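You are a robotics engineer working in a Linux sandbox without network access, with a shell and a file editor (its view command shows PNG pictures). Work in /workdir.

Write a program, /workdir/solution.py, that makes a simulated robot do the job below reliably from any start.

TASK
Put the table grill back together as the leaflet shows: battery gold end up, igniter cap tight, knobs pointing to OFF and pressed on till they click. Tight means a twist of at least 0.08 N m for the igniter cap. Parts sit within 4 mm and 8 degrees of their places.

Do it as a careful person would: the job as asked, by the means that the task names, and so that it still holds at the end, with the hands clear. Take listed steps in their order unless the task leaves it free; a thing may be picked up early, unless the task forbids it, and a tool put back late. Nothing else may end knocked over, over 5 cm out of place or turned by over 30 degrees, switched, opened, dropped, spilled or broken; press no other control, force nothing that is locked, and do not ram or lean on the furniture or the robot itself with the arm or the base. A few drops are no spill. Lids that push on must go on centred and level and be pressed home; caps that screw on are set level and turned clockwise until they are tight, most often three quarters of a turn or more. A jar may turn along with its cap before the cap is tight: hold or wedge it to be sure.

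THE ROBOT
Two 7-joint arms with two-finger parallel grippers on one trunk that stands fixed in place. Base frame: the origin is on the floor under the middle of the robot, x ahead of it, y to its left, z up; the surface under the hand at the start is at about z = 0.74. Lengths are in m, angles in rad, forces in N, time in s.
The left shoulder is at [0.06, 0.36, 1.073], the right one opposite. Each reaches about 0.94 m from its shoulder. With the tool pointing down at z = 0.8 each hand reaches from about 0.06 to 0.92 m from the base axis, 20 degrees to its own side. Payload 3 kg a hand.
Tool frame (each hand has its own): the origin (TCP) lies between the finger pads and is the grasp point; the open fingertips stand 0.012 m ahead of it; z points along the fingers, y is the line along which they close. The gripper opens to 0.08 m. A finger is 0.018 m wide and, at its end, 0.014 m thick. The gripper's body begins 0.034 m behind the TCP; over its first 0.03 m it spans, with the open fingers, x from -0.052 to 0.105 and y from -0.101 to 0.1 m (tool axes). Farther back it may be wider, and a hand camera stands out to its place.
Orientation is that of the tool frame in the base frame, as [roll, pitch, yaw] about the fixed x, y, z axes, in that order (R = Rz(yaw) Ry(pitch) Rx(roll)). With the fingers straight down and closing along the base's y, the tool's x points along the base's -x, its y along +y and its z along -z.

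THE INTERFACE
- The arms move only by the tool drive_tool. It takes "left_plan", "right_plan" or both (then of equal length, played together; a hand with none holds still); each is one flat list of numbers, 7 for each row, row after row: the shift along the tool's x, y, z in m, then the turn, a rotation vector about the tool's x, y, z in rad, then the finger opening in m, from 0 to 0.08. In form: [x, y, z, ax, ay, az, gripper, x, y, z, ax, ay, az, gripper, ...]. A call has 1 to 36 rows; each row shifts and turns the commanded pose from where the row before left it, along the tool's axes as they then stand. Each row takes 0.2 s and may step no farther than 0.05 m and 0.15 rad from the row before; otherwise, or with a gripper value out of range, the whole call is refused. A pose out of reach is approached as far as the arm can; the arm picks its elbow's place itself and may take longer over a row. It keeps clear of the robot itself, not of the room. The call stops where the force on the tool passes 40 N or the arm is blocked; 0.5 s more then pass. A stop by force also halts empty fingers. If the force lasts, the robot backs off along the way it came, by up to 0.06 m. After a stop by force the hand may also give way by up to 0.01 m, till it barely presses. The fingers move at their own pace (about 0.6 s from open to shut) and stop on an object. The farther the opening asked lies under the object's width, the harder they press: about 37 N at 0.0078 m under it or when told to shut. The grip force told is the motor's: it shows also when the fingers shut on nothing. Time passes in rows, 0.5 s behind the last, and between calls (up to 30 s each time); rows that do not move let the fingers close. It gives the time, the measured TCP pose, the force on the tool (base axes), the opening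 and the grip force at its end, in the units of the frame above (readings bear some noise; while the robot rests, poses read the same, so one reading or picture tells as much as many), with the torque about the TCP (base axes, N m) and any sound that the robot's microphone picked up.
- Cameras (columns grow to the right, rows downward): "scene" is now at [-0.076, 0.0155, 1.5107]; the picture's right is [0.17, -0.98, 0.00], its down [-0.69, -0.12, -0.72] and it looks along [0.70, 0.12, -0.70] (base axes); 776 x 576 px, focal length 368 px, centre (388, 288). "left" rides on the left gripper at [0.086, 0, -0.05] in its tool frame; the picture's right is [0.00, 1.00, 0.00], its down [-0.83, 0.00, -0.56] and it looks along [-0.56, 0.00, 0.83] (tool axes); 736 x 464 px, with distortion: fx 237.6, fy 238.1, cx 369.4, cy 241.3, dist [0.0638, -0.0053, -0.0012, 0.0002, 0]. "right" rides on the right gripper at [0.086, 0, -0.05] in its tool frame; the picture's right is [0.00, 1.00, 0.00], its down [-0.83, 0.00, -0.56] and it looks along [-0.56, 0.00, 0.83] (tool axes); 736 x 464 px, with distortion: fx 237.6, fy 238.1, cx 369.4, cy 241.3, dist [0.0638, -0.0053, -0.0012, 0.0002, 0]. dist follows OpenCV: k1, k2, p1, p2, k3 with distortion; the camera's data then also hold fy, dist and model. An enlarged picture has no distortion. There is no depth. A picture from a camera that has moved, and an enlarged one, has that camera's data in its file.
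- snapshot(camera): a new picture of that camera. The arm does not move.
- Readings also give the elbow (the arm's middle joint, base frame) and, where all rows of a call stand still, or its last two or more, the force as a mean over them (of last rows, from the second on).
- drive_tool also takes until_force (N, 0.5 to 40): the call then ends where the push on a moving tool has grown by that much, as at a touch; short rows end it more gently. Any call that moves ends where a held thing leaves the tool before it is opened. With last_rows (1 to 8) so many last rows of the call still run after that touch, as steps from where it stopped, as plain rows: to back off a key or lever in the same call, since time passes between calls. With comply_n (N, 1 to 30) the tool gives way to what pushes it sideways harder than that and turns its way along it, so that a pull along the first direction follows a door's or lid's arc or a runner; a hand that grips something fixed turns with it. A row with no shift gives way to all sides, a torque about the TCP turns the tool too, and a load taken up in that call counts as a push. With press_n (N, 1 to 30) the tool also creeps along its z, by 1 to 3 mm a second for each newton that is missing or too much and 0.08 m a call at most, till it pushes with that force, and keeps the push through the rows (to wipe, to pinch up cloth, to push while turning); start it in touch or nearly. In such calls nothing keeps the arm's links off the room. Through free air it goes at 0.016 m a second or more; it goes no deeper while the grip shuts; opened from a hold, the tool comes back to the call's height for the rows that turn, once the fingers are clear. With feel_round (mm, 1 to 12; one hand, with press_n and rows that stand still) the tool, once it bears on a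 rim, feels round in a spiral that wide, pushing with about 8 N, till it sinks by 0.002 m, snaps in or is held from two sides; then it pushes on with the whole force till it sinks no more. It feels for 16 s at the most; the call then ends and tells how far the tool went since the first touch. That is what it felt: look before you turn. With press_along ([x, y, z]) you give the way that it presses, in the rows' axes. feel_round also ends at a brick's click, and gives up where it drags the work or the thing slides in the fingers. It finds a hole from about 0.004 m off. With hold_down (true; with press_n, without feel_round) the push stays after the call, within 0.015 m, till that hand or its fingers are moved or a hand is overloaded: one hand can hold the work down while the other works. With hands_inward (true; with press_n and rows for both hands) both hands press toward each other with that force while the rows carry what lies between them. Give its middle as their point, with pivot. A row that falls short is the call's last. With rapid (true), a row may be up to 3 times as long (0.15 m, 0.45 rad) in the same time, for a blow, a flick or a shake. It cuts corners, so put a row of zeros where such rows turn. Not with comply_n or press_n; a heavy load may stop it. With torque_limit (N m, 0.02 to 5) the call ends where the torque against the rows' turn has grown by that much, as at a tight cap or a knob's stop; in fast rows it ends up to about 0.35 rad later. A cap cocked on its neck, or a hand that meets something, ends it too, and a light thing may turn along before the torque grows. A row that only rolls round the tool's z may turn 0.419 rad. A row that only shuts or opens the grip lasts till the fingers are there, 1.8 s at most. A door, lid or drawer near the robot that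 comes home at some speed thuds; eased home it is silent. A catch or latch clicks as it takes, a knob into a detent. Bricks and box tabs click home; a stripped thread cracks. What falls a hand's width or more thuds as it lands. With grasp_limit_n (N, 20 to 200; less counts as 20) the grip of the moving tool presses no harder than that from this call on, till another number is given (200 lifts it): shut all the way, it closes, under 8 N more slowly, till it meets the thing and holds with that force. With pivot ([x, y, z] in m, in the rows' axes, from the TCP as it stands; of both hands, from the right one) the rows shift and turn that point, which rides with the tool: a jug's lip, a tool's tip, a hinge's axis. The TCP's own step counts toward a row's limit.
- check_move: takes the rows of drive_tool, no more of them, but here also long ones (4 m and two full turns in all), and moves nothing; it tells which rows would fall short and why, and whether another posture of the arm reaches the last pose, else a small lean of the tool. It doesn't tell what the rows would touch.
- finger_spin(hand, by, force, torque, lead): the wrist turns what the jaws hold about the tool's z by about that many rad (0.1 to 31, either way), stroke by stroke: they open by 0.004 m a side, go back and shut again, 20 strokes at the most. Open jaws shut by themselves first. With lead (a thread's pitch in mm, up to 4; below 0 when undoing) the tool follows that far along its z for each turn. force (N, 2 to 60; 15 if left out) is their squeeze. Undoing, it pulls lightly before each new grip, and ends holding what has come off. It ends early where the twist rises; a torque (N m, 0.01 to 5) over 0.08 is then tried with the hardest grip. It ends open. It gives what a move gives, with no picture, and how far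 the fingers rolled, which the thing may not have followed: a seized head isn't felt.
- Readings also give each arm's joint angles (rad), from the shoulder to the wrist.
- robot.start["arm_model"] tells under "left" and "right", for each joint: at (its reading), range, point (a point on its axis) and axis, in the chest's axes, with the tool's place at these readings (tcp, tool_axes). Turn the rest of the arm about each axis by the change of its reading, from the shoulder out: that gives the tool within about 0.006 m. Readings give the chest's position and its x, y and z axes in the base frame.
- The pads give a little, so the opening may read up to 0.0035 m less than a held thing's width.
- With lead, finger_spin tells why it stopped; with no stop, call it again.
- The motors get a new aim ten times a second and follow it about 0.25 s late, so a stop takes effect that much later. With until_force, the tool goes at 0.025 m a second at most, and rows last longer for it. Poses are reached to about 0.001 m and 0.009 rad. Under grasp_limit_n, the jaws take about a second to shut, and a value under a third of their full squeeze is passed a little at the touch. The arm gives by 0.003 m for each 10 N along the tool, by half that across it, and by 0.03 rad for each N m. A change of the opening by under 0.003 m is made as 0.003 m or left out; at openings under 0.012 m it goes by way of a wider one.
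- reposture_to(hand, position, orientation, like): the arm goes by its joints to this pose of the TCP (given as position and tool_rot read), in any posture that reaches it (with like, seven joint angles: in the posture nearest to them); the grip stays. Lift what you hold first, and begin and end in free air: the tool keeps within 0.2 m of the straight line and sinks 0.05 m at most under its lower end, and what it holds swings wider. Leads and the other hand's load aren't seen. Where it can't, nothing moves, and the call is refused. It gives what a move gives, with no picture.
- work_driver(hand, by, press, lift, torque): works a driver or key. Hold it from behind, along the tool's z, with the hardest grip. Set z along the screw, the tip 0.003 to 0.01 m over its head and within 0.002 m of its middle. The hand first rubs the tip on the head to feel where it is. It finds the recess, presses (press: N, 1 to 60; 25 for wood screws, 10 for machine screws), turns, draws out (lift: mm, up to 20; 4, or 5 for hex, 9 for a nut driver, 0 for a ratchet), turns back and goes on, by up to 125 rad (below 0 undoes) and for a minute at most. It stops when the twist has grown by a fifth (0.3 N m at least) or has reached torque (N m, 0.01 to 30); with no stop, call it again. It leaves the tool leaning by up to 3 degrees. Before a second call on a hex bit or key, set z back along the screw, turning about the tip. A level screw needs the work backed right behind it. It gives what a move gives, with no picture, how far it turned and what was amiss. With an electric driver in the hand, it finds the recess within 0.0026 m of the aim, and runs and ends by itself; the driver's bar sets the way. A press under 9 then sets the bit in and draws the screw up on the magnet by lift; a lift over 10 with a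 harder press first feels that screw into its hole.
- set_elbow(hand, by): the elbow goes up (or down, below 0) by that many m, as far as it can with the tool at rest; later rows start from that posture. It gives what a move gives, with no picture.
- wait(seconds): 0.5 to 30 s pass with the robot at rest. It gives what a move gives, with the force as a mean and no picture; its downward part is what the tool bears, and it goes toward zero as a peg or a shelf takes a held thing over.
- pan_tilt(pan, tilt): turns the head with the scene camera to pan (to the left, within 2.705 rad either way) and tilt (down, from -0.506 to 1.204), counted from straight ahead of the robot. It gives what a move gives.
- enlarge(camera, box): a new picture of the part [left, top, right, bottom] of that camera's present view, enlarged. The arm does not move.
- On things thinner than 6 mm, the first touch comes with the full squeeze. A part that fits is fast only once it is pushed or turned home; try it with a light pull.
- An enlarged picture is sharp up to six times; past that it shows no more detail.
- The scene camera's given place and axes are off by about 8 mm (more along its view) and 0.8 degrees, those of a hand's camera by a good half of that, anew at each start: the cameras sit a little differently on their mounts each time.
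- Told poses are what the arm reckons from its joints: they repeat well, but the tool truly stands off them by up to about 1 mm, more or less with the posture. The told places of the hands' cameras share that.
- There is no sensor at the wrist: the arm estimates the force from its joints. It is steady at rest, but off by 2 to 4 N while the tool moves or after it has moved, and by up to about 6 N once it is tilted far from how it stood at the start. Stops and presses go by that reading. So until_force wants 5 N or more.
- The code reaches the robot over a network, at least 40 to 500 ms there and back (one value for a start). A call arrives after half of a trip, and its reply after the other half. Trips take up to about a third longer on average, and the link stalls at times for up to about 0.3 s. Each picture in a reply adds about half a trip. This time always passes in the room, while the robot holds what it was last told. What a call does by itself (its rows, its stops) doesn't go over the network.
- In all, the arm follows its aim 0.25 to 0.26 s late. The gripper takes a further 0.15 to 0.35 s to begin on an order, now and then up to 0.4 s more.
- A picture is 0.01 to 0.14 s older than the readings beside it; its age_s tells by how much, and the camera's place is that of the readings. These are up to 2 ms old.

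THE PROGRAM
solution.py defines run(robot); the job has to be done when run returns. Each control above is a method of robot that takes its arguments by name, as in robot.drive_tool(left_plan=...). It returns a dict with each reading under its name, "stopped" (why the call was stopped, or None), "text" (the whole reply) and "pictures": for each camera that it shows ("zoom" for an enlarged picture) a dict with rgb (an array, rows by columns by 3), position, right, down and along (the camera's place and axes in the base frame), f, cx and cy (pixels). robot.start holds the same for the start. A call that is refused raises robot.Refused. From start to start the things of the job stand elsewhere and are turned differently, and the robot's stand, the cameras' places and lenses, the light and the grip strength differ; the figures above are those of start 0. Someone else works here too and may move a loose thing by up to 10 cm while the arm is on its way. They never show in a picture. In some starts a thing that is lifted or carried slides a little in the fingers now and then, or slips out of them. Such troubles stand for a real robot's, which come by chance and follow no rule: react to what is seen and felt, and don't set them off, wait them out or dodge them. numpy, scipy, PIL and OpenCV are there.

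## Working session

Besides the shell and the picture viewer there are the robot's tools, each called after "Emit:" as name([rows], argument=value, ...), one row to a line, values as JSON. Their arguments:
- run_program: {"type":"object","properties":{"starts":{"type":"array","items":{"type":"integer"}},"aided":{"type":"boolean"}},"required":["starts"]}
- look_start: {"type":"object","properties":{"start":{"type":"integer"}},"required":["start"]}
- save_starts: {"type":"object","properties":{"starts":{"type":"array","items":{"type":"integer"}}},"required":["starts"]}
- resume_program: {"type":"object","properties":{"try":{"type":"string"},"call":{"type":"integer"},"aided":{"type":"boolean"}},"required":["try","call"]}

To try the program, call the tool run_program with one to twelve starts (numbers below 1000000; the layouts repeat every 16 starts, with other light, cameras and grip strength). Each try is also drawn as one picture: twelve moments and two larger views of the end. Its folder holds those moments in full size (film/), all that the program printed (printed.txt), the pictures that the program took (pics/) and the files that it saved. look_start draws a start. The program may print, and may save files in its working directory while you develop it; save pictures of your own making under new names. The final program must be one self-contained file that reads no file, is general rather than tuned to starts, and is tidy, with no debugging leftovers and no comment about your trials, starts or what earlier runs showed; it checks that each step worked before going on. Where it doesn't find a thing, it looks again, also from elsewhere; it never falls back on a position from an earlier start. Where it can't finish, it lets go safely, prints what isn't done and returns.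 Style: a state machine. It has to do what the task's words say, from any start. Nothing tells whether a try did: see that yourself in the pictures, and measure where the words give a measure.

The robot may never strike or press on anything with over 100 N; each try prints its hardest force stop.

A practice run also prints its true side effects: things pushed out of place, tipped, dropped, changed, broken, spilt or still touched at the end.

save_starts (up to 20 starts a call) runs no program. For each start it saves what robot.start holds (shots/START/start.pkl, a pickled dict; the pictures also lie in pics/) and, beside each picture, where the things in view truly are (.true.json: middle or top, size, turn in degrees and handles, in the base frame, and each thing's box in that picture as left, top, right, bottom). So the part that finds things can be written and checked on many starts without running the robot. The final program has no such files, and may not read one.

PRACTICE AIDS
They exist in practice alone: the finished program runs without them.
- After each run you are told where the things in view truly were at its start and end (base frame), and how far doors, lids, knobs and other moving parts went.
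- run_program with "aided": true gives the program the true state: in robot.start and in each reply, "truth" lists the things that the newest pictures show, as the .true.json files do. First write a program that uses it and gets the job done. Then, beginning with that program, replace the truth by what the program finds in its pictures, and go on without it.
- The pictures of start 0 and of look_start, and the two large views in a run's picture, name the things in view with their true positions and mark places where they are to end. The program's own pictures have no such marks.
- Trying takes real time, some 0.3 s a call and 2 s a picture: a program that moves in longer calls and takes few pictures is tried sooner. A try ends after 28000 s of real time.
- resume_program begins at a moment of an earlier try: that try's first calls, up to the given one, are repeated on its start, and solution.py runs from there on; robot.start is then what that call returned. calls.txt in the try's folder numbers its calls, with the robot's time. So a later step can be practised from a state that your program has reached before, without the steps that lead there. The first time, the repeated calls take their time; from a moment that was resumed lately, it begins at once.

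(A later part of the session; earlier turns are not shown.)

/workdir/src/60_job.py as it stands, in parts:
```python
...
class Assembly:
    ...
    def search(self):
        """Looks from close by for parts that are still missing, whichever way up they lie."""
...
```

Emit:
run_program(starts=[65,70,74,76,77,78,79,80,81,82,83,84], aided=false)

```text
start 65: the program ran to its end; ended at 1393 s after 660 calls; force stops 0; side effects: none; picture: runs/031_start65/film.png
truly, at the start (base frame, m): table grill middle [0.738, 0.197, 0.788], turned -93.0 degrees; grease cup middle [0.814, -0.166, 0.751], turned -83.0 degrees; burner tube middle [0.598, 0.492, 0.75], turned -87.0 degrees; briquette tray middle [0.828, 0.533, 0.746], turned -78.0 degrees; cooking grate middle [0.61, 0.404, 0.757], turned -81.0 degrees; ceramic briquette middle [0.592, -0.024, 0.752], turned -98.0 degrees; ceramic briquette middle [0.683, -0.018, 0.752], turned -96.0 degrees; ceramic briquette middle [0.749, 0.003, 0.752], turned -81.0 degrees; ceramic briquette middle [0.807, 0.028, 0.752], turned -59.0 degrees; burner tube middle [0.684, 0.605, 0.75], turned -100.0 degrees; briquette tray middle [0.861, 0.638, 0.746], turned -80.0 degrees; cooking grate middle [0.824, 0.416, 0.757], turned -82.0 degrees; ceramic briquette middle [0.599, -0.094, 0.752], turned -65.0 degrees; ceramic briquette middle [0.655, -0.092, 0.752], turned -82.0 degrees; ceramic briquette middle [0.716, -0.08, 0.752], turned -108.0 degrees; ceramic briquette middle [0.85, -0.081, 0.752], turned -66.0 degrees
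truly, at the end (base frame, m): table grill middle [0.737, 0.197, 0.788], turned -93.0 degrees; grease cup middle [0.776, 0.195, 0.779], turned 87.0 degrees; burner tube middle [0.779, 0.252, 0.781], turned -93.0 degrees; briquette tray middle [0.779, 0.252, 0.801], turned -92.0 degrees; cooking grate middle [0.772, 0.137, 0.845], turned -93.0 degrees; ceramic briquette middle [0.831, 0.135, 0.811], turned -93.0 degrees; ceramic briquette middle [0.793, 0.138, 0.811], turned -93.0 degrees; ceramic briquette middle [0.76, 0.252, 0.811], turned 88.0 degrees; ceramic briquette middle [0.798, 0.251, 0.811], turned -92.0 degrees; burner tube middle [0.773, 0.138, 0.781], turned -93.0 degrees; briquette tray middle [0.773, 0.138, 0.801], turned -93.0 degrees; cooking grate middle [0.778, 0.252, 0.845], turned 87.0 degrees; ceramic briquette middle [0.836, 0.25, 0.811], turned 87.0 degrees; ceramic briquette middle [0.721, 0.254, 0.811], turned 88.0 degrees; ceramic briquette middle [0.717, 0.14, 0.811], turned -93.0 degrees; ceramic briquette middle [0.755, 0.139, 0.811], turned -93.0 degrees
grasp: the briquette is not between the fingers
aim: the briquette cannot be put in as it is held now
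The grill is put together.

start 70: the program ran to its end; ended at 1347 s after 587 calls; force stops 0; side effects: none; picture: runs/031_start70/film.png
truly, at the start (base frame, m): table grill middle [0.787, -0.01, 0.788], turned -90.0 degrees; grease cup middle [0.867, -0.298, 0.751], turned -77.0 degrees; burner tube middle [0.709, 0.356, 0.75], turned -94.0 degrees; briquette tray middle [0.907, 0.348, 0.746], turned -90.0 degrees; cooking grate middle [0.701, 0.213, 0.757], turned -96.0 degrees; ceramic briquette middle [0.659, -0.174, 0.752], turned -95.0 degrees; ceramic briquette middle [0.618, -0.088, 0.752], turned -85.0 degrees; ceramic briquette middle [0.779, -0.175, 0.752], turned -80.0 degrees; ceramic briquette middle [0.897, -0.191, 0.752], turned -56.0 degrees; burner tube middle [0.719, 0.408, 0.75], turned -89.0 degrees; briquette tray middle [0.803, 0.475, 0.746], turned -104.0 degrees; cooking grate middle [0.911, 0.233, 0.757], turned -92.0 degrees; ceramic briquette middle [0.609, -0.258, 0.752], turned -84.0 degrees; ceramic briquette middle [0.676, -0.238, 0.752], turned -98.0 degrees; ceramic briquette middle [0.835, -0.196, 0.752], turned -90.0 degrees; ceramic briquette middle [0.761, -0.254, 0.752], turned -102.0 degrees
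truly, at the end (base frame, m): table grill middle [0.787, -0.01, 0.788], turned -90.0 degrees; grease cup middle [0.825, -0.01, 0.779], turned -91.0 degrees; burner tube middle [0.825, 0.047, 0.781], turned -90.0 degrees; briquette tray middle [0.824, -0.066, 0.801], turned -90.0 degrees; cooking grate middle [0.825, 0.046, 0.845], turned 90.0 degrees; ceramic briquette middle [0.845, 0.047, 0.811], turned -90.0 degrees; ceramic briquette middle [0.883, 0.048, 0.811], turned -90.0 degrees; ceramic briquette middle [0.804, -0.066, 0.811], turned 90.0 degrees; ceramic briquette middle [0.767, 0.047, 0.811], turned -90.0 degrees; burner tube middle [0.825, -0.066, 0.781], turned -90.0 degrees; briquette tray middle [0.825, 0.047, 0.801], turned -90.0 degrees; cooking grate middle [0.825, -0.067, 0.845], turned -91.0 degrees; ceramic briquette middle [0.883, -0.066, 0.811], turned 90.0 degrees; ceramic briquette middle [0.844, -0.067, 0.811], turned 91.0 degrees; ceramic briquette middle [0.766, -0.066, 0.811], turned 90.0 degrees; ceramic briquette middle [0.805, 0.047, 0.811], turned -90.0 degrees
approach: the burner is no longer where it was
The grate is not in its seat yet.
The grill is put together.

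start 74: the program ran to its end; ended at 1392 s after 658 calls; force stops 0; side effects: none; picture: runs/031_start74/film.png
truly, at the start (base frame, m): table grill middle [0.74, 0.19, 0.788], turned -89.0 degrees; grease cup middle [0.821, -0.154, 0.751], turned -98.0 degrees; burner tube middle [0.58, 0.506, 0.75], turned -89.0 degrees; briquette tray middle [0.791, 0.554, 0.746], turned -86.0 degrees; cooking grate middle [0.625, 0.388, 0.757], turned -83.0 degrees; ceramic briquette middle [0.587, 0.011, 0.752], turned -107.0 degrees; ceramic briquette middle [0.662, -0.007, 0.752], turned -55.0 degrees; ceramic briquette middle [0.753, 0.01, 0.752], turned -103.0 degrees; ceramic briquette middle [0.866, 0.025, 0.752], turned -77.0 degrees; burner tube middle [0.577, 0.578, 0.75], turned -76.0 degrees; briquette tray middle [0.668, 0.689, 0.746], turned -104.0 degrees; cooking grate middle [0.838, 0.435, 0.757], turned -71.0 degrees; ceramic briquette middle [0.603, -0.073, 0.752], turned -95.0 degrees; ceramic briquette middle [0.66, -0.079, 0.752], turned -90.0 degrees; ceramic briquette middle [0.751, -0.077, 0.752], turned -76.0 degrees; ceramic briquette middle [0.817, -0.066, 0.752], turned -75.0 degrees
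truly, at the end (base frame, m): table grill middle [0.739, 0.19, 0.788], turned -89.0 degrees; grease cup middle [0.777, 0.191, 0.779], turned -89.0 degrees; burner tube middle [0.776, 0.247, 0.781], turned -89.0 degrees; briquette tray middle [0.776, 0.248, 0.801], turned -89.0 degrees; cooking grate middle [0.78, 0.134, 0.845], turned -89.0 degrees; ceramic briquette middle [0.718, 0.247, 0.811], turned 92.0 degrees; ceramic briquette middle [0.72, 0.133, 0.811], turned 91.0 degrees; ceramic briquette middle [0.757, 0.248, 0.811], turned -89.0 degrees; ceramic briquette middle [0.795, 0.249, 0.811], turned -89.0 degrees; burner tube middle [0.778, 0.134, 0.781], turned -89.0 degrees; briquette tray middle [0.778, 0.134, 0.801], turned -89.0 degrees; cooking grate middle [0.776, 0.249, 0.845], turned 91.0 degrees; ceramic briquette middle [0.836, 0.135, 0.811], turned -89.0 degrees; ceramic briquette middle [0.797, 0.134, 0.811], turned -88.0 degrees; ceramic briquette middle [0.834, 0.249, 0.811], turned -87.0 degrees; ceramic briquette middle [0.758, 0.134, 0.811], turned -89.0 degrees
carry: the grease cup has not arrived
grasp: the burner is not between the fingers
aim: the briquette cannot be put in as it is held now
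The grill is put together.

start 76: the program ran to its end; ended at 1415 s after 612 calls; force stops 0; side effects: none; picture: runs/031_start76/film.png
truly, at the start (base frame, m): table grill middle [0.759, 0.132, 0.788], turned -102.0 degrees; grease cup middle [0.886, -0.22, 0.751], turned -87.0 degrees; burner tube middle [0.673, 0.441, 0.75], turned -88.0 degrees; briquette tray middle [0.848, 0.481, 0.746], turned -92.0 degrees; cooking grate middle [0.636, 0.343, 0.757], turned -88.0 degrees; ceramic briquette middle [0.632, -0.069, 0.752], turned -96.0 degrees; ceramic briquette middle [0.691, -0.055, 0.752], turned -82.0 degrees; ceramic briquette middle [0.761, -0.054, 0.752], turned -73.0 degrees; ceramic briquette middle [0.825, -0.059, 0.752], turned -71.0 degrees; burner tube middle [0.633, 0.484, 0.75], turned -82.0 degrees; briquette tray middle [0.767, 0.612, 0.746], turned -79.0 degrees; cooking grate middle [0.823, 0.359, 0.757], turned -80.0 degrees; ceramic briquette middle [0.622, -0.138, 0.752], turned -86.0 degrees; ceramic briquette middle [0.702, -0.133, 0.752], turned -51.0 degrees; ceramic briquette middle [0.76, -0.113, 0.752], turned -88.0 degrees; ceramic briquette middle [0.904, -0.085, 0.752], turned -115.0 degrees
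truly, at the end (base frame, m): table grill middle [0.759, 0.132, 0.788], turned -102.0 degrees; grease cup middle [0.796, 0.124, 0.779], turned 79.0 degrees; burner tube middle [0.807, 0.18, 0.781], turned -102.0 degrees; briquette tray middle [0.785, 0.069, 0.801], turned -102.0 degrees; cooking grate middle [0.785, 0.067, 0.845], turned -102.0 degrees; ceramic briquette middle [0.863, 0.169, 0.811], turned -101.0 degrees; ceramic briquette middle [0.825, 0.176, 0.811], turned 78.0 degrees; ceramic briquette middle [0.765, 0.072, 0.811], turned -101.0 degrees; ceramic briquette middle [0.749, 0.191, 0.811], turned 78.0 degrees; burner tube middle [0.784, 0.068, 0.781], turned -102.0 degrees; briquette tray middle [0.807, 0.179, 0.801], turned -102.0 degrees; cooking grate middle [0.807, 0.18, 0.845], turned 78.0 degrees; ceramic briquette middle [0.841, 0.057, 0.811], turned -102.0 degrees; ceramic briquette middle [0.804, 0.064, 0.811], turned -101.0 degrees; ceramic briquette middle [0.729, 0.08, 0.811], turned -102.0 degrees; ceramic briquette middle [0.787, 0.183, 0.811], turned -102.0 degrees
The grill is put together.

start 77: the program ran to its end; ended at 1382 s after 603 calls; force stops 0; side effects: none; picture: runs/031_start77/film.png
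truly, at the start (base frame, m): table grill middle [0.784, 0.116, 0.788], turned -72.0 degrees; grease cup middle [0.937, -0.235, 0.751], turned -107.0 degrees; burner tube middle [0.658, 0.438, 0.75], turned -77.0 degrees; briquette tray middle [0.849, 0.468, 0.746], turned -86.0 degrees; cooking grate middle [0.668, 0.328, 0.757], turned -85.0 degrees; ceramic briquette middle [0.638, -0.074, 0.752], turned -80.0 degrees; ceramic briquette middle [0.709, -0.09, 0.752], turned -91.0 degrees; ceramic briquette middle [0.795, -0.077, 0.752], turned -82.0 degrees; ceramic briquette middle [0.894, -0.076, 0.752], turned -58.0 degrees; burner tube middle [0.674, 0.493, 0.75], turned -86.0 degrees; briquette tray middle [0.837, 0.584, 0.746], turned -108.0 degrees; cooking grate middle [0.851, 0.35, 0.757], turned -95.0 degrees; ceramic briquette middle [0.633, -0.158, 0.752], turned -85.0 degrees; ceramic briquette middle [0.729, -0.149, 0.752], turned -87.0 degrees; ceramic briquette middle [0.802, -0.146, 0.752], turned -78.0 degrees; ceramic briquette middle [0.886, -0.163, 0.752], turned -70.0 degrees
truly, at the end (base frame, m): table grill middle [0.783, 0.116, 0.788], turned -72.0 degrees; grease cup middle [0.819, 0.127, 0.779], turned -72.0 degrees; burner tube middle [0.802, 0.182, 0.781], turned -72.0 degrees; briquette tray middle [0.801, 0.182, 0.801], turned -72.0 degrees; cooking grate middle [0.837, 0.073, 0.845], turned -72.0 degrees; ceramic briquette middle [0.892, 0.092, 0.811], turned -72.0 degrees; ceramic briquette middle [0.819, 0.187, 0.811], turned -71.0 degrees; ceramic briquette middle [0.746, 0.164, 0.811], turned 109.0 degrees; ceramic briquette middle [0.783, 0.176, 0.811], turned 109.0 degrees; burner tube middle [0.836, 0.073, 0.781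], turned -72.0 degrees; briquette tray middle [0.837, 0.073, 0.801], turned -72.0 degrees; cooking grate middle [0.802, 0.182, 0.845], turned 108.0 degrees; ceramic briquette middle [0.856, 0.08, 0.811], turned -71.0 degrees; ceramic briquette middle [0.855, 0.199, 0.811], turned -72.0 degrees; ceramic briquette middle [0.781, 0.055, 0.811], turned -72.0 degrees; ceramic briquette middle [0.818, 0.067, 0.811], turned -72.0 degrees
aim: the briquette cannot be put in as it is held now
The grill is put together.

start 78: the program ran to its end; ended at 1432 s after 658 calls; force stops 1, the hardest at 40 N; side effects: none; picture: runs/031_start78/film.png
truly, at the start (base frame, m): table grill middle [0.726, 0.216, 0.788], turned -84.0 degrees; grease cup middle [0.821, -0.128, 0.751], turned -89.0 degrees; burner tube middle [0.63, 0.493, 0.75], turned -81.0 degrees; briquette tray middle [0.809, 0.565, 0.746], turned -89.0 degrees; cooking grate middle [0.613, 0.397, 0.757], turned -82.0 degrees; ceramic briquette middle [0.628, 0.044, 0.752], turned -124.0 degrees; ceramic briquette middle [0.698, 0.021, 0.752], turned -68.0 degrees; ceramic briquette middle [0.762, 0.065, 0.752], turned -79.0 degrees; ceramic briquette middle [0.888, 0.07, 0.752], turned -96.0 degrees; burner tube middle [0.599, 0.543, 0.75], turned -87.0 degrees; briquette tray middle [0.734, 0.68, 0.746], turned -90.0 degrees; cooking grate middle [0.853, 0.442, 0.757], turned -68.0 degrees; ceramic briquette middle [0.626, -0.075, 0.752], turned -85.0 degrees; ceramic briquette middle [0.69, -0.041, 0.752], turned -85.0 degrees; ceramic briquette middle [0.835, 0.043, 0.752], turned -85.0 degrees; ceramic briquette middle [0.865, -0.049, 0.752], turned -60.0 degrees
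truly, at the end (base frame, m): table grill middle [0.726, 0.216, 0.788], turned -84.0 degrees; grease cup middle [0.764, 0.22, 0.779], turned -84.0 degrees; burner tube middle [0.758, 0.277, 0.781], turned -84.0 degrees; briquette tray middle [0.757, 0.276, 0.801], turned -84.0 degrees; cooking grate middle [0.77, 0.163, 0.845], turned -84.0 degrees; ceramic briquette middle [0.752, 0.162, 0.811], turned -84.0 degrees; ceramic briquette middle [0.814, 0.282, 0.811], turned -83.0 degrees; ceramic briquette middle [0.792, 0.168, 0.811], turned 97.0 degrees; ceramic briquette middle [0.777, 0.278, 0.811], turned -84.0 degrees; burner tube middle [0.77, 0.164, 0.781], turned -84.0 degrees; briquette tray middle [0.771, 0.165, 0.801], turned 96.0 degrees; cooking grate middle [0.757, 0.277, 0.845], turned 97.0 degrees; ceramic briquette middle [0.829, 0.171, 0.811], turned -83.0 degrees; ceramic briquette middle [0.699, 0.269, 0.811], turned 96.0 degrees; ceramic briquette middle [0.737, 0.275, 0.811], turned -83.0 degrees; ceramic briquette middle [0.714, 0.158, 0.811], turned -83.0 degrees
check_spot: the briquette is not where it was let go
The grill is put together.

start 79: the program ran to its end; ended at 1296 s after 580 calls; force stops 0; side effects: none; picture: runs/031_start79/film.png
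truly, at the start (base frame, m): table grill middle [0.709, 0.092, 0.788], turned -89.0 degrees; grease cup middle [0.807, -0.272, 0.751], turned -84.0 degrees; burner tube middle [0.701, 0.417, 0.75], turned -109.0 degrees; briquette tray middle [0.88, 0.418, 0.746], turned -85.0 degrees; cooking grate middle [0.675, 0.308, 0.757], turned -86.0 degrees; ceramic briquette middle [0.595, -0.099, 0.752], turned -92.0 degrees; ceramic briquette middle [0.679, -0.078, 0.752], turned -70.0 degrees; ceramic briquette middle [0.751, -0.092, 0.752], turned -106.0 degrees; ceramic briquette middle [0.873, -0.085, 0.752], turned -57.0 degrees; burner tube middle [0.685, 0.487, 0.75], turned -85.0 degrees; briquette tray middle [0.824, 0.565, 0.746], turned -104.0 degrees; cooking grate middle [0.87, 0.29, 0.757], turned -87.0 degrees; ceramic briquette middle [0.623, -0.162, 0.752], turned -93.0 degrees; ceramic briquette middle [0.687, -0.168, 0.752], turned -83.0 degrees; ceramic briquette middle [0.752, -0.175, 0.752], turned -116.0 degrees; ceramic briquette middle [0.819, -0.152, 0.752], turned -113.0 degrees
truly, at the end (base frame, m): table grill middle [0.709, 0.092, 0.788], turned -89.0 degrees; grease cup middle [0.747, 0.092, 0.779], turned -89.0 degrees; burner tube middle [0.747, 0.035, 0.781], turned -89.0 degrees; briquette tray middle [0.746, 0.149, 0.801], turned -89.0 degrees; cooking grate middle [0.746, 0.149, 0.845], turned 91.0 degrees; ceramic briquette middle [0.688, 0.149, 0.811], turned -89.0 degrees; ceramic briquette middle [0.726, 0.149, 0.811], turned -89.0 degrees; ceramic briquette middle [0.728, 0.035, 0.811], turned -90.0 degrees; ceramic briquette middle [0.765, 0.149, 0.811], turned 91.0 degrees; burner tube middle [0.746, 0.149, 0.781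], turned -89.0 degrees; briquette tray middle [0.747, 0.036, 0.801], turned -89.0 degrees; cooking grate middle [0.748, 0.035, 0.845], turned -89.0 degrees; ceramic briquette middle [0.689, 0.036, 0.811], turned -90.0 degrees; ceramic briquette middle [0.804, 0.15, 0.811], turned -91.0 degrees; ceramic briquette middle [0.805, 0.038, 0.811], turned -88.0 degrees; ceramic briquette middle [0.766, 0.037, 0.811], turned -90.0 degrees
aim: the grease cup cannot be put in as it is held now
grasp: the briquette has not come along
The grill is put together.

start 80: the program ran to its end; ended at 1378 s after 631 calls; force stops 0; side effects: none; picture: runs/031_start80/film.png
truly, at the start (base frame, m): table grill middle [0.749, 0.182, 0.788], turned -85.0 degrees; grease cup middle [0.914, -0.156, 0.751], turned -71.0 degrees; burner tube middle [0.611, 0.482, 0.75], turned -87.0 degrees; briquette tray middle [0.814, 0.496, 0.746], turned -74.0 degrees; cooking grate middle [0.627, 0.375, 0.757], turned -95.0 degrees; ceramic briquette middle [0.601, -0.051, 0.752], turned -91.0 degrees; ceramic briquette middle [0.576, 0.077, 0.752], turned -79.0 degrees; ceramic briquette middle [0.738, 0.001, 0.752], turned -84.0 degrees; ceramic briquette middle [0.812, -0.026, 0.752], turned -52.0 degrees; burner tube middle [0.627, 0.536, 0.75], turned -86.0 degrees; briquette tray middle [0.73, 0.622, 0.746], turned -64.0 degrees; cooking grate middle [0.857, 0.379, 0.757], turned -85.0 degrees; ceramic briquette middle [0.671, -0.016, 0.752], turned -91.0 degrees; ceramic briquette middle [0.682, -0.113, 0.752], turned -83.0 degrees; ceramic briquette middle [0.751, -0.09, 0.752], turned -76.0 degrees; ceramic briquette middle [0.809, -0.123, 0.752], turned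 -91.0 degrees
truly, at the end (base frame, m): table grill middle [0.812, 0.187, 0.788], turned -84.0 degrees; grease cup middle [0.849, 0.19, 0.779], turned -84.0 degrees; burner tube middle [0.843, 0.248, 0.781], turned -84.0 degrees; briquette tray middle [0.844, 0.248, 0.801], turned -84.0 degrees; cooking grate middle [0.855, 0.134, 0.845], turned -84.0 degrees; ceramic briquette middle [0.874, 0.137, 0.811], turned 96.0 degrees; ceramic briquette middle [0.912, 0.142, 0.811], turned 96.0 degrees; ceramic briquette middle [0.785, 0.241, 0.811], turned -84.0 degrees; ceramic briquette middle [0.824, 0.246, 0.811], turned 96.0 degrees; burner tube middle [0.855, 0.135, 0.781], turned -84.0 degrees; briquette tray middle [0.855, 0.135, 0.801], turned -84.0 degrees; cooking grate middle [0.843, 0.247, 0.845], turned 96.0 degrees; ceramic briquette middle [0.9, 0.252, 0.811], turned -84.0 degrees; ceramic briquette middle [0.862, 0.249, 0.811], turned -84.0 degrees; ceramic briquette middle [0.835, 0.133, 0.811], turned -84.0 degrees; ceramic briquette middle [0.796, 0.128, 0.811], turned 96.0 degrees
aim: the grill is no longer where it was
The grill is put together.

start 81: the program ran to its end; ended at 1331 s after 599 calls; force stops 0; side effects: none; picture: runs/031_start81/film.png
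truly, at the start (base frame, m): table grill middle [0.738, 0.197, 0.788], turned -93.0 degrees; grease cup middle [0.814, -0.166, 0.751], turned -83.0 degrees; burner tube middle [0.598, 0.492, 0.75], turned -87.0 degrees; briquette tray middle [0.828, 0.533, 0.746], turned -78.0 degrees; cooking grate middle [0.61, 0.404, 0.757], turned -81.0 degrees; ceramic briquette middle [0.592, -0.024, 0.752], turned -98.0 degrees; ceramic briquette middle [0.683, -0.018, 0.752], turned -96.0 degrees; ceramic briquette middle [0.749, 0.003, 0.752], turned -81.0 degrees; ceramic briquette middle [0.807, 0.028, 0.752], turned -59.0 degrees; burner tube middle [0.684, 0.605, 0.75], turned -100.0 degrees; briquette tray middle [0.861, 0.638, 0.746], turned -80.0 degrees; cooking grate middle [0.824, 0.416, 0.757], turned -82.0 degrees; ceramic briquette middle [0.599, -0.094, 0.752], turned -65.0 degrees; ceramic briquette middle [0.655, -0.092, 0.752], turned -83.0 degrees; ceramic briquette middle [0.716, -0.08, 0.752], turned -108.0 degrees; ceramic briquette middle [0.85, -0.081, 0.752], turned -66.0 degrees
truly, at the end (base frame, m): table grill middle [0.737, 0.197, 0.788], turned -93.0 degrees; grease cup middle [0.775, 0.194, 0.779], turned 88.0 degrees; burner tube middle [0.771, 0.138, 0.781], turned -93.0 degrees; briquette tray middle [0.772, 0.138, 0.801], turned -92.0 degrees; cooking grate middle [0.773, 0.138, 0.845], turned -93.0 degrees; ceramic briquette middle [0.828, 0.135, 0.811], turned -92.0 degrees; ceramic briquette middle [0.719, 0.254, 0.811], turned 87.0 degrees; ceramic briquette middle [0.757, 0.252, 0.811], turned 87.0 degrees; ceramic briquette middle [0.795, 0.25, 0.811], turned -93.0 degrees; burner tube middle [0.777, 0.251, 0.781], turned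 -93.0 degrees; briquette tray middle [0.777, 0.251, 0.801], turned -93.0 degrees; cooking grate middle [0.778, 0.251, 0.845], turned 88.0 degrees; ceramic briquette middle [0.835, 0.247, 0.811], turned 87.0 degrees; ceramic briquette middle [0.714, 0.141, 0.811], turned -92.0 degrees; ceramic briquette middle [0.79, 0.138, 0.811], turned 88.0 degrees; ceramic briquette middle [0.752, 0.139, 0.811], turned -92.0 degrees
approach: the burner is no longer where it was
The grill is put together.

start 82: the program ran to its end; ended at 1405 s after 578 calls; force stops 0; side effects: none; picture: runs/031_start82/film.png
truly, at the start (base frame, m): table grill middle [0.766, 0.048, 0.788], turned -109.0 degrees; grease cup middle [0.854, -0.342, 0.751], turned -87.0 degrees; burner tube middle [0.738, 0.384, 0.75], turned -101.0 degrees; briquette tray middle [0.922, 0.371, 0.746], turned -93.0 degrees; cooking grate middle [0.707, 0.293, 0.757], turned -95.0 degrees; ceramic briquette middle [0.598, -0.117, 0.752], turned -95.0 degrees; ceramic briquette middle [0.699, -0.134, 0.752], turned -101.0 degrees; ceramic briquette middle [0.778, -0.15, 0.752], turned -91.0 degrees; ceramic briquette middle [0.829, -0.16, 0.752], turned -98.0 degrees; burner tube middle [0.738, 0.444, 0.75], turned -92.0 degrees; briquette tray middle [0.813, 0.538, 0.746], turned -66.0 degrees; cooking grate middle [0.929, 0.253, 0.757], turned -92.0 degrees; ceramic briquette middle [0.624, -0.191, 0.752], turned -76.0 degrees; ceramic briquette middle [0.692, -0.223, 0.752], turned -98.0 degrees; ceramic briquette middle [0.762, -0.206, 0.752], turned -94.0 degrees; ceramic briquette middle [0.862, -0.242, 0.752], turned -60.0 degrees
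truly, at the end (base frame, m): table grill middle [0.766, 0.048, 0.788], turned -108.0 degrees; grease cup middle [0.802, 0.036, 0.779], turned -109.0 degrees; burner tube middle [0.82, 0.091, 0.781], turned -108.0 degrees; briquette tray middle [0.784, -0.017, 0.801], turned -108.0 degrees; cooking grate middle [0.821, 0.091, 0.845], turned 72.0 degrees; ceramic briquette middle [0.875, 0.071, 0.811], turned -108.0 degrees; ceramic briquette middle [0.764, -0.011, 0.811], turned -108.0 degrees; ceramic briquette middle [0.803, 0.096, 0.811], turned -109.0 degrees; ceramic briquette middle [0.765, 0.109, 0.811], turned -109.0 degrees; burner tube middle [0.784, -0.017, 0.781], turned -108.0 degrees; briquette tray middle [0.821, 0.09, 0.801], turned -109.0 degrees; cooking grate middle [0.784, -0.017, 0.845], turned -109.0 degrees; ceramic briquette middle [0.839, -0.035, 0.811], turned 72.0 degrees; ceramic briquette middle [0.801, -0.023, 0.811], turned -108.0 degrees; ceramic briquette middle [0.73, 0.001, 0.811], turned 72.0 degrees; ceramic briquette middle [0.84, 0.083, 0.811], turned 71.0 degrees
The grill is put together.

start 83: the program ran to its end; ended at 1222 s after 548 calls; force stops 0; side effects: none; picture: runs/031_start83/film.png
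truly, at the start (base frame, m): table grill middle [0.743, 0.15, 0.788], turned -82.0 degrees; grease cup middle [0.897, -0.217, 0.751], turned -91.0 degrees; burner tube middle [0.645, 0.463, 0.75], turned -87.0 degrees; briquette tray middle [0.822, 0.48, 0.746], turned -86.0 degrees; cooking grate middle [0.635, 0.369, 0.757], turned -92.0 degrees; ceramic briquette middle [0.593, -0.034, 0.752], turned -98.0 degrees; ceramic briquette middle [0.693, -0.041, 0.752], turned -82.0 degrees; ceramic briquette middle [0.752, -0.033, 0.752], turned -60.0 degrees; ceramic briquette middle [0.825, -0.022, 0.752], turned -100.0 degrees; burner tube middle [0.619, 0.518, 0.75], turned -89.0 degrees; briquette tray middle [0.715, 0.609, 0.746], turned -60.0 degrees; cooking grate middle [0.869, 0.372, 0.757], turned -88.0 degrees; ceramic briquette middle [0.623, -0.141, 0.752], turned -98.0 degrees; ceramic briquette middle [0.685, -0.142, 0.752], turned -95.0 degrees; ceramic briquette middle [0.748, -0.101, 0.752], turned -92.0 degrees; ceramic briquette middle [0.829, -0.105, 0.752], turned -96.0 degrees
truly, at the end (base frame, m): table grill middle [0.743, 0.15, 0.788], turned -81.0 degrees; grease cup middle [0.781, 0.156, 0.779], turned 98.0 degrees; burner tube middle [0.773, 0.212, 0.781], turned -82.0 degrees; briquette tray middle [0.772, 0.212, 0.801], turned -81.0 degrees; cooking grate middle [0.789, 0.099, 0.845], turned -81.0 degrees; ceramic briquette middle [0.806, 0.102, 0.811], turned -81.0 degrees; ceramic briquette middle [0.769, 0.097, 0.811], turned -81.0 degrees; ceramic briquette middle [0.752, 0.208, 0.811], turned -81.0 degrees; ceramic briquette middle [0.79, 0.214, 0.811], turned -81.0 degrees; burner tube middle [0.789, 0.099, 0.781],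 turned -81.0 degrees; briquette tray middle [0.788, 0.099, 0.801], turned -81.0 degrees; cooking grate middle [0.772, 0.212, 0.845], turned 99.0 degrees; ceramic briquette middle [0.846, 0.109, 0.811], turned -80.0 degrees; ceramic briquette middle [0.828, 0.221, 0.811], turned -81.0 degrees; ceramic briquette middle [0.715, 0.203, 0.811], turned 98.0 degrees; ceramic briquette middle [0.731, 0.091, 0.811], turned -81.0 degrees
The grill is put together.

start 84: the program ran to its end; ended at 1182 s after 546 calls; force stops 0; side effects: none; picture: runs/031_start84/film.png
truly, at the start (base frame, m): table grill middle [0.746, 0.041, 0.788], turned -101.0 degrees; grease cup middle [0.758, -0.332, 0.751], turned -105.0 degrees; burner tube middle [0.688, 0.355, 0.75], turned -84.0 degrees; briquette tray middle [0.927, 0.349, 0.746], turned -102.0 degrees; cooking grate middle [0.676, 0.252, 0.757], turned -97.0 degrees; ceramic briquette middle [0.606, -0.119, 0.752], turned -111.0 degrees; ceramic briquette middle [0.677, -0.134, 0.752], turned -83.0 degrees; ceramic briquette middle [0.742, -0.143, 0.752], turned -98.0 degrees; ceramic briquette middle [0.807, -0.171, 0.752], turned -94.0 degrees; burner tube middle [0.712, 0.424, 0.75], turned -95.0 degrees; briquette tray middle [0.818, 0.495, 0.746], turned -120.0 degrees; cooking grate middle [0.914, 0.232, 0.757], turned -92.0 degrees; ceramic briquette middle [0.6, -0.183, 0.752], turned -112.0 degrees; ceramic briquette middle [0.66, -0.214, 0.752], turned -83.0 degrees; ceramic briquette middle [0.72, -0.213, 0.752], turned -100.0 degrees; ceramic briquette middle [0.828, -0.259, 0.752], turned -115.0 degrees
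truly, at the end (base frame, m): table grill middle [0.746, 0.041, 0.788], turned -101.0 degrees; grease cup middle [0.783, 0.034, 0.779], turned -101.0 degrees; burner tube middle [0.794, 0.09, 0.781], turned -101.0 degrees; briquette tray middle [0.772, -0.022, 0.801], turned -101.0 degrees; cooking grate middle [0.772, -0.022, 0.845], turned -101.0 degrees; ceramic briquette middle [0.752, -0.018, 0.811], turned -101.0 degrees; ceramic briquette middle [0.715, -0.011, 0.811], turned 79.0 degrees; ceramic briquette middle [0.775, 0.094, 0.811], turned -101.0 degrees; ceramic briquette middle [0.737, 0.101, 0.811], turned -101.0 degrees; burner tube middle [0.771, -0.022, 0.781], turned -101.0 degrees; briquette tray middle [0.795, 0.09, 0.801], turned 79.0 degrees; cooking grate middle [0.794, 0.09, 0.845], turned 79.0 degrees; ceramic briquette middle [0.813, 0.086, 0.811], turned 79.0 degrees; ceramic briquette middle [0.852, 0.08, 0.811], turned -102.0 degrees; ceramic briquette middle [0.79, -0.027, 0.811], turned -102.0 degrees; ceramic briquette middle [0.828, -0.033, 0.811], turned -101.0 degrees
The grill is put together.
```

```bash
cd /workdir && cp -r src /tmp/src_031; f(){ sed -E 's/ +/ /g; s/(\| )?\w+ joints allow a turn about the tool.s z of: \[[^]]*\]//; s/the commanded pose.*//' | cut -c1-200; }; grep -B12 -A12 "passed its limit" runs/031_start78/log.txt | f; echo ......; grep -B18 "TROUBLE the briquette is not where" runs/031_start78/log.txt | f; echo ....; grep -n "MOVE grate" runs/031_start70/log.txt | f
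```

```text
 HOME ['aside 1.3 proud 0.7 turned 0.5'] drift [-1.6 -0.6 0.9]
CHOOSE after call 379
 MOVE grate l w0 l-0 r0 x0 (0.610,0.411 h-55 c0.0)->(0.582,0.490 h-55 c0.5) up0 RELAY cpu 8
APPROACH after call 379
 c380 t773 l 13 z=83.4 w=0.0 F [ 0.1 0.2 -1. ] e1.32 j3=0.5 
 err [-0.7 -0.6 -0.2] [-5. 3. 3.]
 fit158 pic93 grate s=0.87 mm [-0.6 -0.9 0.1] deg [0. 0. 0.3]
SLIDE after call 382
 c383 t778 l 14 {'until_force': 8} z=21.3 w=0.0 F [ 1.2 1.3 -0.1] e1.28 j3=0.3 
 err [ 0.6 0.4 -0.4] [ 5. -4. -4.]
 c384 t780 l 5 {'until_force': 8} z=18.8 w=0.0 F [-0.3 0.5 -0.7] e1.28 j3=0.3 stopped in row 5 (left hand): the force on the tool changed by as much as was asked; 
 err [0.5 0.1 2.1] [-0. 0. 4.]
 c385 t780 l 10 {'press_n': 8} z=18.8 w=0.0 F [-1.1 -0.3 -0.2] e1.28 j3=0.3 stopped in row 1 (left hand): the force on the tool passed its limit at 40 N (the readings are from after the stop); 
 c386 t782 l 6 {'press_n': 8} z=18.8 w=0.0 F [ 1.1 -4.8 9.1] e1.28 j3=0.3  | stops so far: 1, the hardest at 40 N
 err [ 1.8 -1.5 0. ] [-1. -5. -2.]
 c387 t784 l 6 {'press_n': 8} z=18.6 w=0.0 F [ 0.9 -6.3 9.3] e1.29 j3=0.3  | stops so far: 1, the hardest at 40 N
 err [ 0. 0.6 -0.2] [-1. -5. -2.]
 c388 t785 l 5 z=79.0 w=0.0 F [-0.4 0.9 -2.7] e1.32 j3=0.4  | stops so far: 1, the hardest at 40 N
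 err [-1.2 1.3 -4.6] [3. 3. 2.]
CHECK_SPOT after call 388
 fit159 pic94 grate s=0.87 mm [ 0.4 -0.9 0. ] deg [0. 0. 0.]
CHOOSE after call 390
 MOVE knob r w11 l5 r0 x-0 (0.754,-0.057 h-2 c0.1)->(0.746,-0.123 h60 c0.0) up0 RELAY cpu 4
APPROACH after call 390
 c391 t794 l 16 z=380.0 w=0.0 F [-1.8 0.2 -1.1] e1.36 j3=0.2  | stops so far: 1, the hardest at 40 N
......
 fit132 pic77 briquette s=0.94 mm [0.1 1.2 0.3] deg [ 0. 0. -0.2]
 fit133 pic77 briquette s=0.91 mm [ 0.4 0.2 -0.4] deg [ 0. 0. -0.]
 fit134 pic77 grate s=0.00 mm [0. 0. 0.] deg [0. 0. 0.]
SLIDE after call 325
 c326 t651 r 14 {'until_force': 8} z=41.6 w=0.0 F [-0.3 -0.1 0.7] e1.03 j3=0.9 
 err [-1. 0.4 -0.5] [ 1. -0. -4.]
 c327 t653 r 5 {'until_force': 8} z=39.0 w=0.0 F [-0.5 -0.1 3.6] e1.03 j3=0.9 
 err [ 0.6 -0.5 1.9] [ 0. -1. 4.]
 c328 t655 r 10 {'press_n': 8} z=38.9 w=0.0 F [-2.4 -1.8 8.7] e1.03 j3=0.9 
 c329 t657 r 5 {'press_n': 8} z=33.8 w=0.0 F [0.3 0.8 2. ] e1.06 j3=0.9 
 err [-1.6 1.7 -5.1] [-7. 2. 3.]
 c330 t659 r 5 {'press_n': 8} z=33.5 w=0.0 F [2.6 5.1 8.8] e1.08 j3=0.9 
 err [ 1.1 0.7 -0.3] [-12. 0. -2.]
 c331 t660 r 5 z=94.1 w=0.0 F [ 1.2 -1.3 -1. ] e1.12 j3=0.9 
 err [-0.6 -2.8 -4.4] [16. 3. -1.]
CHECK_SPOT after call 331
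 fit135 pic78 briquette s=0.28 mm [ 5.1 1.4 -0.1] deg [0. 0. 1.6]
 fit136 pic78 briquette s=0.30 mm [-31.3 31.9 -0. ] deg [0. 0. 1.5]
 TROUBLE the briquette is not where it was let go
....
733: MOVE grate l w5 l5 r0 x-24 (0.671,0.168 h-6 c0.1)->(0.760,0.384 h-60 c0.0) up0 RELAY cpu 1
767: MOVE grate l w5 l-10 r0 x13 (0.778,0.351 h-60 c0.0)->(0.811,0.096 h-180 c0.1) up0 cpu 1
802: MOVE grate l w0 l4 r4 x-56 (0.853,0.250 h-53 c0.6)->(0.749,0.310 h-53 c1.2) up0 RELAY cpu 5
822: MOVE grate l w5 l-0 r0 x0 (0.805,0.246 h-1 c0.1)->(0.772,0.262 h-60 c0.0) up0 RELAY cpu 1
851: MOVE grate l w5 l35 r0 x-27 (0.759,0.285 h-60 c0.0)->(0.798,-0.114 h0 c0.9) up0 cpu 0
909: MOVE grate r w5 l10 r0 x-13 (0.813,-0.115 h1 c0.1)->(0.812,-0.114 h0 c0.1) up0 cpu 0
```

```bash
cd /workdir && cat > /tmp/t.py <<'E'
import glob,re
for d in sorted(glob.glob('runs/0[23]*')):
    try: L=open(d+'/log.txt').read()
    except: continue
    for blk in L.split('CHOOSE after call ')[1:]:
        m=re.search(r'MOVE (.*?) [lr] w0 (l\S+ r\S+ x\S+) \((\S+?),(\S+) h(\S+) c(\S+)\)->\((\S+?),(\S+) ',blk)
        if not m or 'SLIDE' not in blk: continue
        s=blk.split('SLIDE')[1]; a,_,b=s.partition('CHECK_SPOT')
        z=re.findall(r'z=(\S+) w',a)[1:-1]
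        f=re.findall(r's=(\S+) mm \[(.*?)\] deg \[(.*?)\]',b.split('RECOVER')[0])
        e=f and (f[-1][0],[round(float(v)) for v in f[-1][1].split()[:2]],round(float(f[-1][2].split()[2])))
        print(d[5:].replace('_start',':'),m[1][:5]+m[1][-3:]*(' ' in m[1]),m[2],'h'+m[5],'d(%.0f,%.0f)'%(1e3*(float(m[7])-float(m[3])),1e3*(float(m[8])-float(m[4]))),' '.join(z),e,'STOP'*('passed its limit' in a),'LOST'*('TROUBLE' in b))
E
python3 /tmp/t.py | sed "s/[][',]//g" | sort -k2,2 -k5,5 | grep -v "^02[0-4]"
```

```text
029:5128 briqu l33 r-7 x-2 h73 d(-60-104) 39.7 39.8 39.9 30.3 (0.24 7 8 17)  LOST
031:78 briqu l26 r-8 x-5 h68 d(-192-70) 39.2 39.0 39.8 39.5 39.2 39.4 (0.93 16 0 -36)  
027:62 briqu l45 r-3 x-6 h76 d(-42-72) 39.2 39.1 39.4 32.2 (0.54 18 32 -1)  LOST
031:78 briqu l45 r-3 x-6 h76 d(-36-63) 39.0 38.9 33.8 33.5 (0.30 -31 32 2)  LOST
025:5010 briqu l-0 r0 x0 h76 d(-15-82) 36.4 36.4 36.5 36.3 (0.86 0 0 0)  
031:82 briqu l-0 r0 x0 h61 d(-14-83) 36.2 36.2 36.2 36.1 (0.87 0 0 0)  
028:44 briqu l42 r-5 x4 h53 d(-125-72) 39.2 39.2 39.4 39.3 39.3 (0.89 0 1 0)  
027:57 briqu l37 r-6 x5 h50 d(-135-78) 39.4 39.3 39.0 39.2 39.1 (0.91 1 1 0)  
027:60 briqu l37 r-6 x6 h42 d(-101-85) 39.8 39.7 39.6 39.6 39.6 (0.93 0 1 0)  
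029:5129 briqu l37 r-6 x6 h50 d(-135-78) 39.8 39.8 40.0 40.0 39.7 (0.89 0 0 0)  
031:76 briqu l38 r3 x6 h30 d(-189-33) 39.3 39.3 39.1 39.2 39.3 39.2 (0.88 0 0 0)  
025:5035 burne +y l0 r0 x-0 h-44 d(-3052) 30.8 30.8 31.0 (0.91 0 0 0)  
025:5040 burne l-0 r0 x-10 h-33 d(-20-56) 32.9 32.9 32.6 (0.89 0 1 2)  
031:76 grate l-0 r0 x-0 h-44 d(-2979) 18.9 18.9 18.9 18.9 (0.91 -4 -5 -16)  
031:79 grate l-0 r0 x-0 h-49 d(096) 18.8 18.8 19.1 18.9 (0.86 0 -1 0)  
025:5015 grate l-0 r0 x-55 h-48 d(-14684) 19.5 19.5 19.3 19.3 19.3 (0.94 0 0 0)  
025:5040 grate l-0 r0 x-55 h-73 d(-177102) 18.5 18.5 18.5 18.6 18.5 18.7 (0.93 0 0 0)  
025:5045 grate l-0 r0 x-55 h-47 d(-13578) 19.3 19.3 19.5 19.5 19.3 (0.87 0 0 0)  
027:53 grate l-0 r0 x-55 h-47 d(-13578) 18.6 18.6 18.7 18.6 18.7 (0.91 0 0 0)  
027:56 grate l-0 r0 x-55 h-46 d(-9454) 19.0 18.9 18.8 18.9 (0.88 0 0 0)  
027:59 grate l-0 r0 x-55 h-64 d(-16696) 18.9 18.9 18.8 18.8 18.6 18.7 (0.92 0 -1 0)  
027:61 grate l-0 r0 x-55 h-44 d(-11466) 18.6 18.6 18.7 18.5 18.5 (0.84 0 -1 -1)  
029:5123 grate l-0 r0 x-55 h-58 d(-14684) 18.8 18.8 18.9 18.9 18.7 (0.85 0 0 0)  
029:5128 grate l-0 r0 x-55 h-46 d(-9354) 18.7 18.6 18.7 18.8 (0.92 0 0 0)  
029:5133 grate l-0 r0 x-55 h-44 d(-11566) 19.3 19.1 19.1 19.1 19.0 (0.84 0 0 0)  
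031:77 grate l-0 r0 x-55 h-44 d(-12572) 18.6 18.6 18.7 18.6 18.5 (0.86 0 0 0)  
031:80 grate l-0 r0 x-55 h-73 d(-18165) 18.9 18.8 18.9 18.9 19.0 18.9 (0.93 0 0 0)  
031:83 grate l-0 r0 x-55 h-58 d(-14584) 18.7 18.7 19.1 18.8 18.7 (0.87 0 0 0)  
025:5028 grate l3 r5 x-56 h-68 d(-138115) 19.9 19.8 19.8 19.9 19.6 19.9 (0.85 0 0 0)  
025:5030 grate l4 r4 x-56 h-53 d(-10360) 19.9 19.9 20.1 20.0 (0.83 0 0 0)  
027:54 grate l4 r4 x-56 h-53 d(-10360) 20.1 20.0 20.1 20.0 (0.87 0 0 0)  
031:70 grate l4 r4 x-56 h-53 d(-10460) 19.6 19.6 19.7 19.7 (0.84 0 0 0)  
025:5010 grate l6 r10 x-58 h-66 d(-129107) 20.3 20.1 20.1 20.2 20.4 (0.82 2 -2 -2)  
027:52 grate l3 r12 x-58 h-83 d(-138116) 21.8 21.8 21.6 21.7 21.5 21.6 (0.89 0 0 0)  
031:82 grate l6 r10 x-58 h-66 d(-120100) 20.5 20.6 20.8 20.6 20.5 (0.88 1 -2 -1)  
031:84 grate l3 r12 x-58 h-83 d(-138116) 22.0 21.9 21.9 21.5 21.7 (0.88 0 0 0)  
025:5015 grate l-0 r0 x0 h-49 d(084) 19.3 19.2 19.1 19.2 (0.90 -6 2 -19)  
025:5045 grate l-0 r0 x0 h-64 d(18106) 19.3 19.3 19.6 19.4 (0.87 0 0 0)  
027:53 grate l-0 r0 x0 h-64 d(096) 18.6 18.6 18.6 18.7 (0.87 -2 -2 -9)  
027:55 grate l-0 r0 x0 h-49 d(084) 18.5 18.5 18.6 18.7 (0.82 0 0 0)  
027:55 grate l-0 r0 x0 h-50 d(1795) 18.9 18.5 18.4 18.5 (0.86 1 0 0)  
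027:57 grate l-0 r0 x0 h-53 d(-1795) 18.6 18.6 18.9 18.7 (0.87 -1 0 -3)  
027:57 grate l-0 r0 x0 h-54 d(-2467) 18.9 18.8 19.1 18.8 (0.88 -2 -1 -5) STOP 
027:59 grate l-0 r0 x0 h-49 d(096) 18.9 18.9 18.8 18.8 (0.88 4 -2 7)  
027:60 grate l-0 r0 x0 h-44 d(-2879) 18.6 18.5 18.5 18.6 (0.92 -1 0 -4)  
027:62 grate l-0 r0 x0 h-55 d(-2979) 19.9 19.6 19.6 19.5 (0.83 2 -2 2)  
027:63 grate l-0 r0 x0 h-49 d(096) 18.9 18.8 18.9 18.8 (0.85 0 0 -2)  
028:44 grate l-0 r0 x0 h-44 d(-2879) 19.7 19.7 19.8 19.7 (0.85 0 -2 -6)  
029:5129 grate l-0 r0 x0 h-53 d(-1794) 18.9 18.8 19.0 19.0 (0.86 -6 -4 -18)  
029:5135 grate l-0 r0 x0 h-49 d(096) 19.1 19.0 18.7 18.8 (0.86 -1 -2 -4)  
031:65 grate l-0 r0 x0 h-55 d(-3390) 18.9 19.1 18.9 19.0 (0.83 -1 -2 -8)  
031:78 grate l-0 r0 x0 h-55 d(-2879) 18.8 18.8 18.8 18.6 (0.87 0 -1 0) STOP 
031:81 grate l-0 r0 x0 h-55 d(-3291) 18.9 18.8 19.2 18.7 (0.80 -1 -2 -8)  
```

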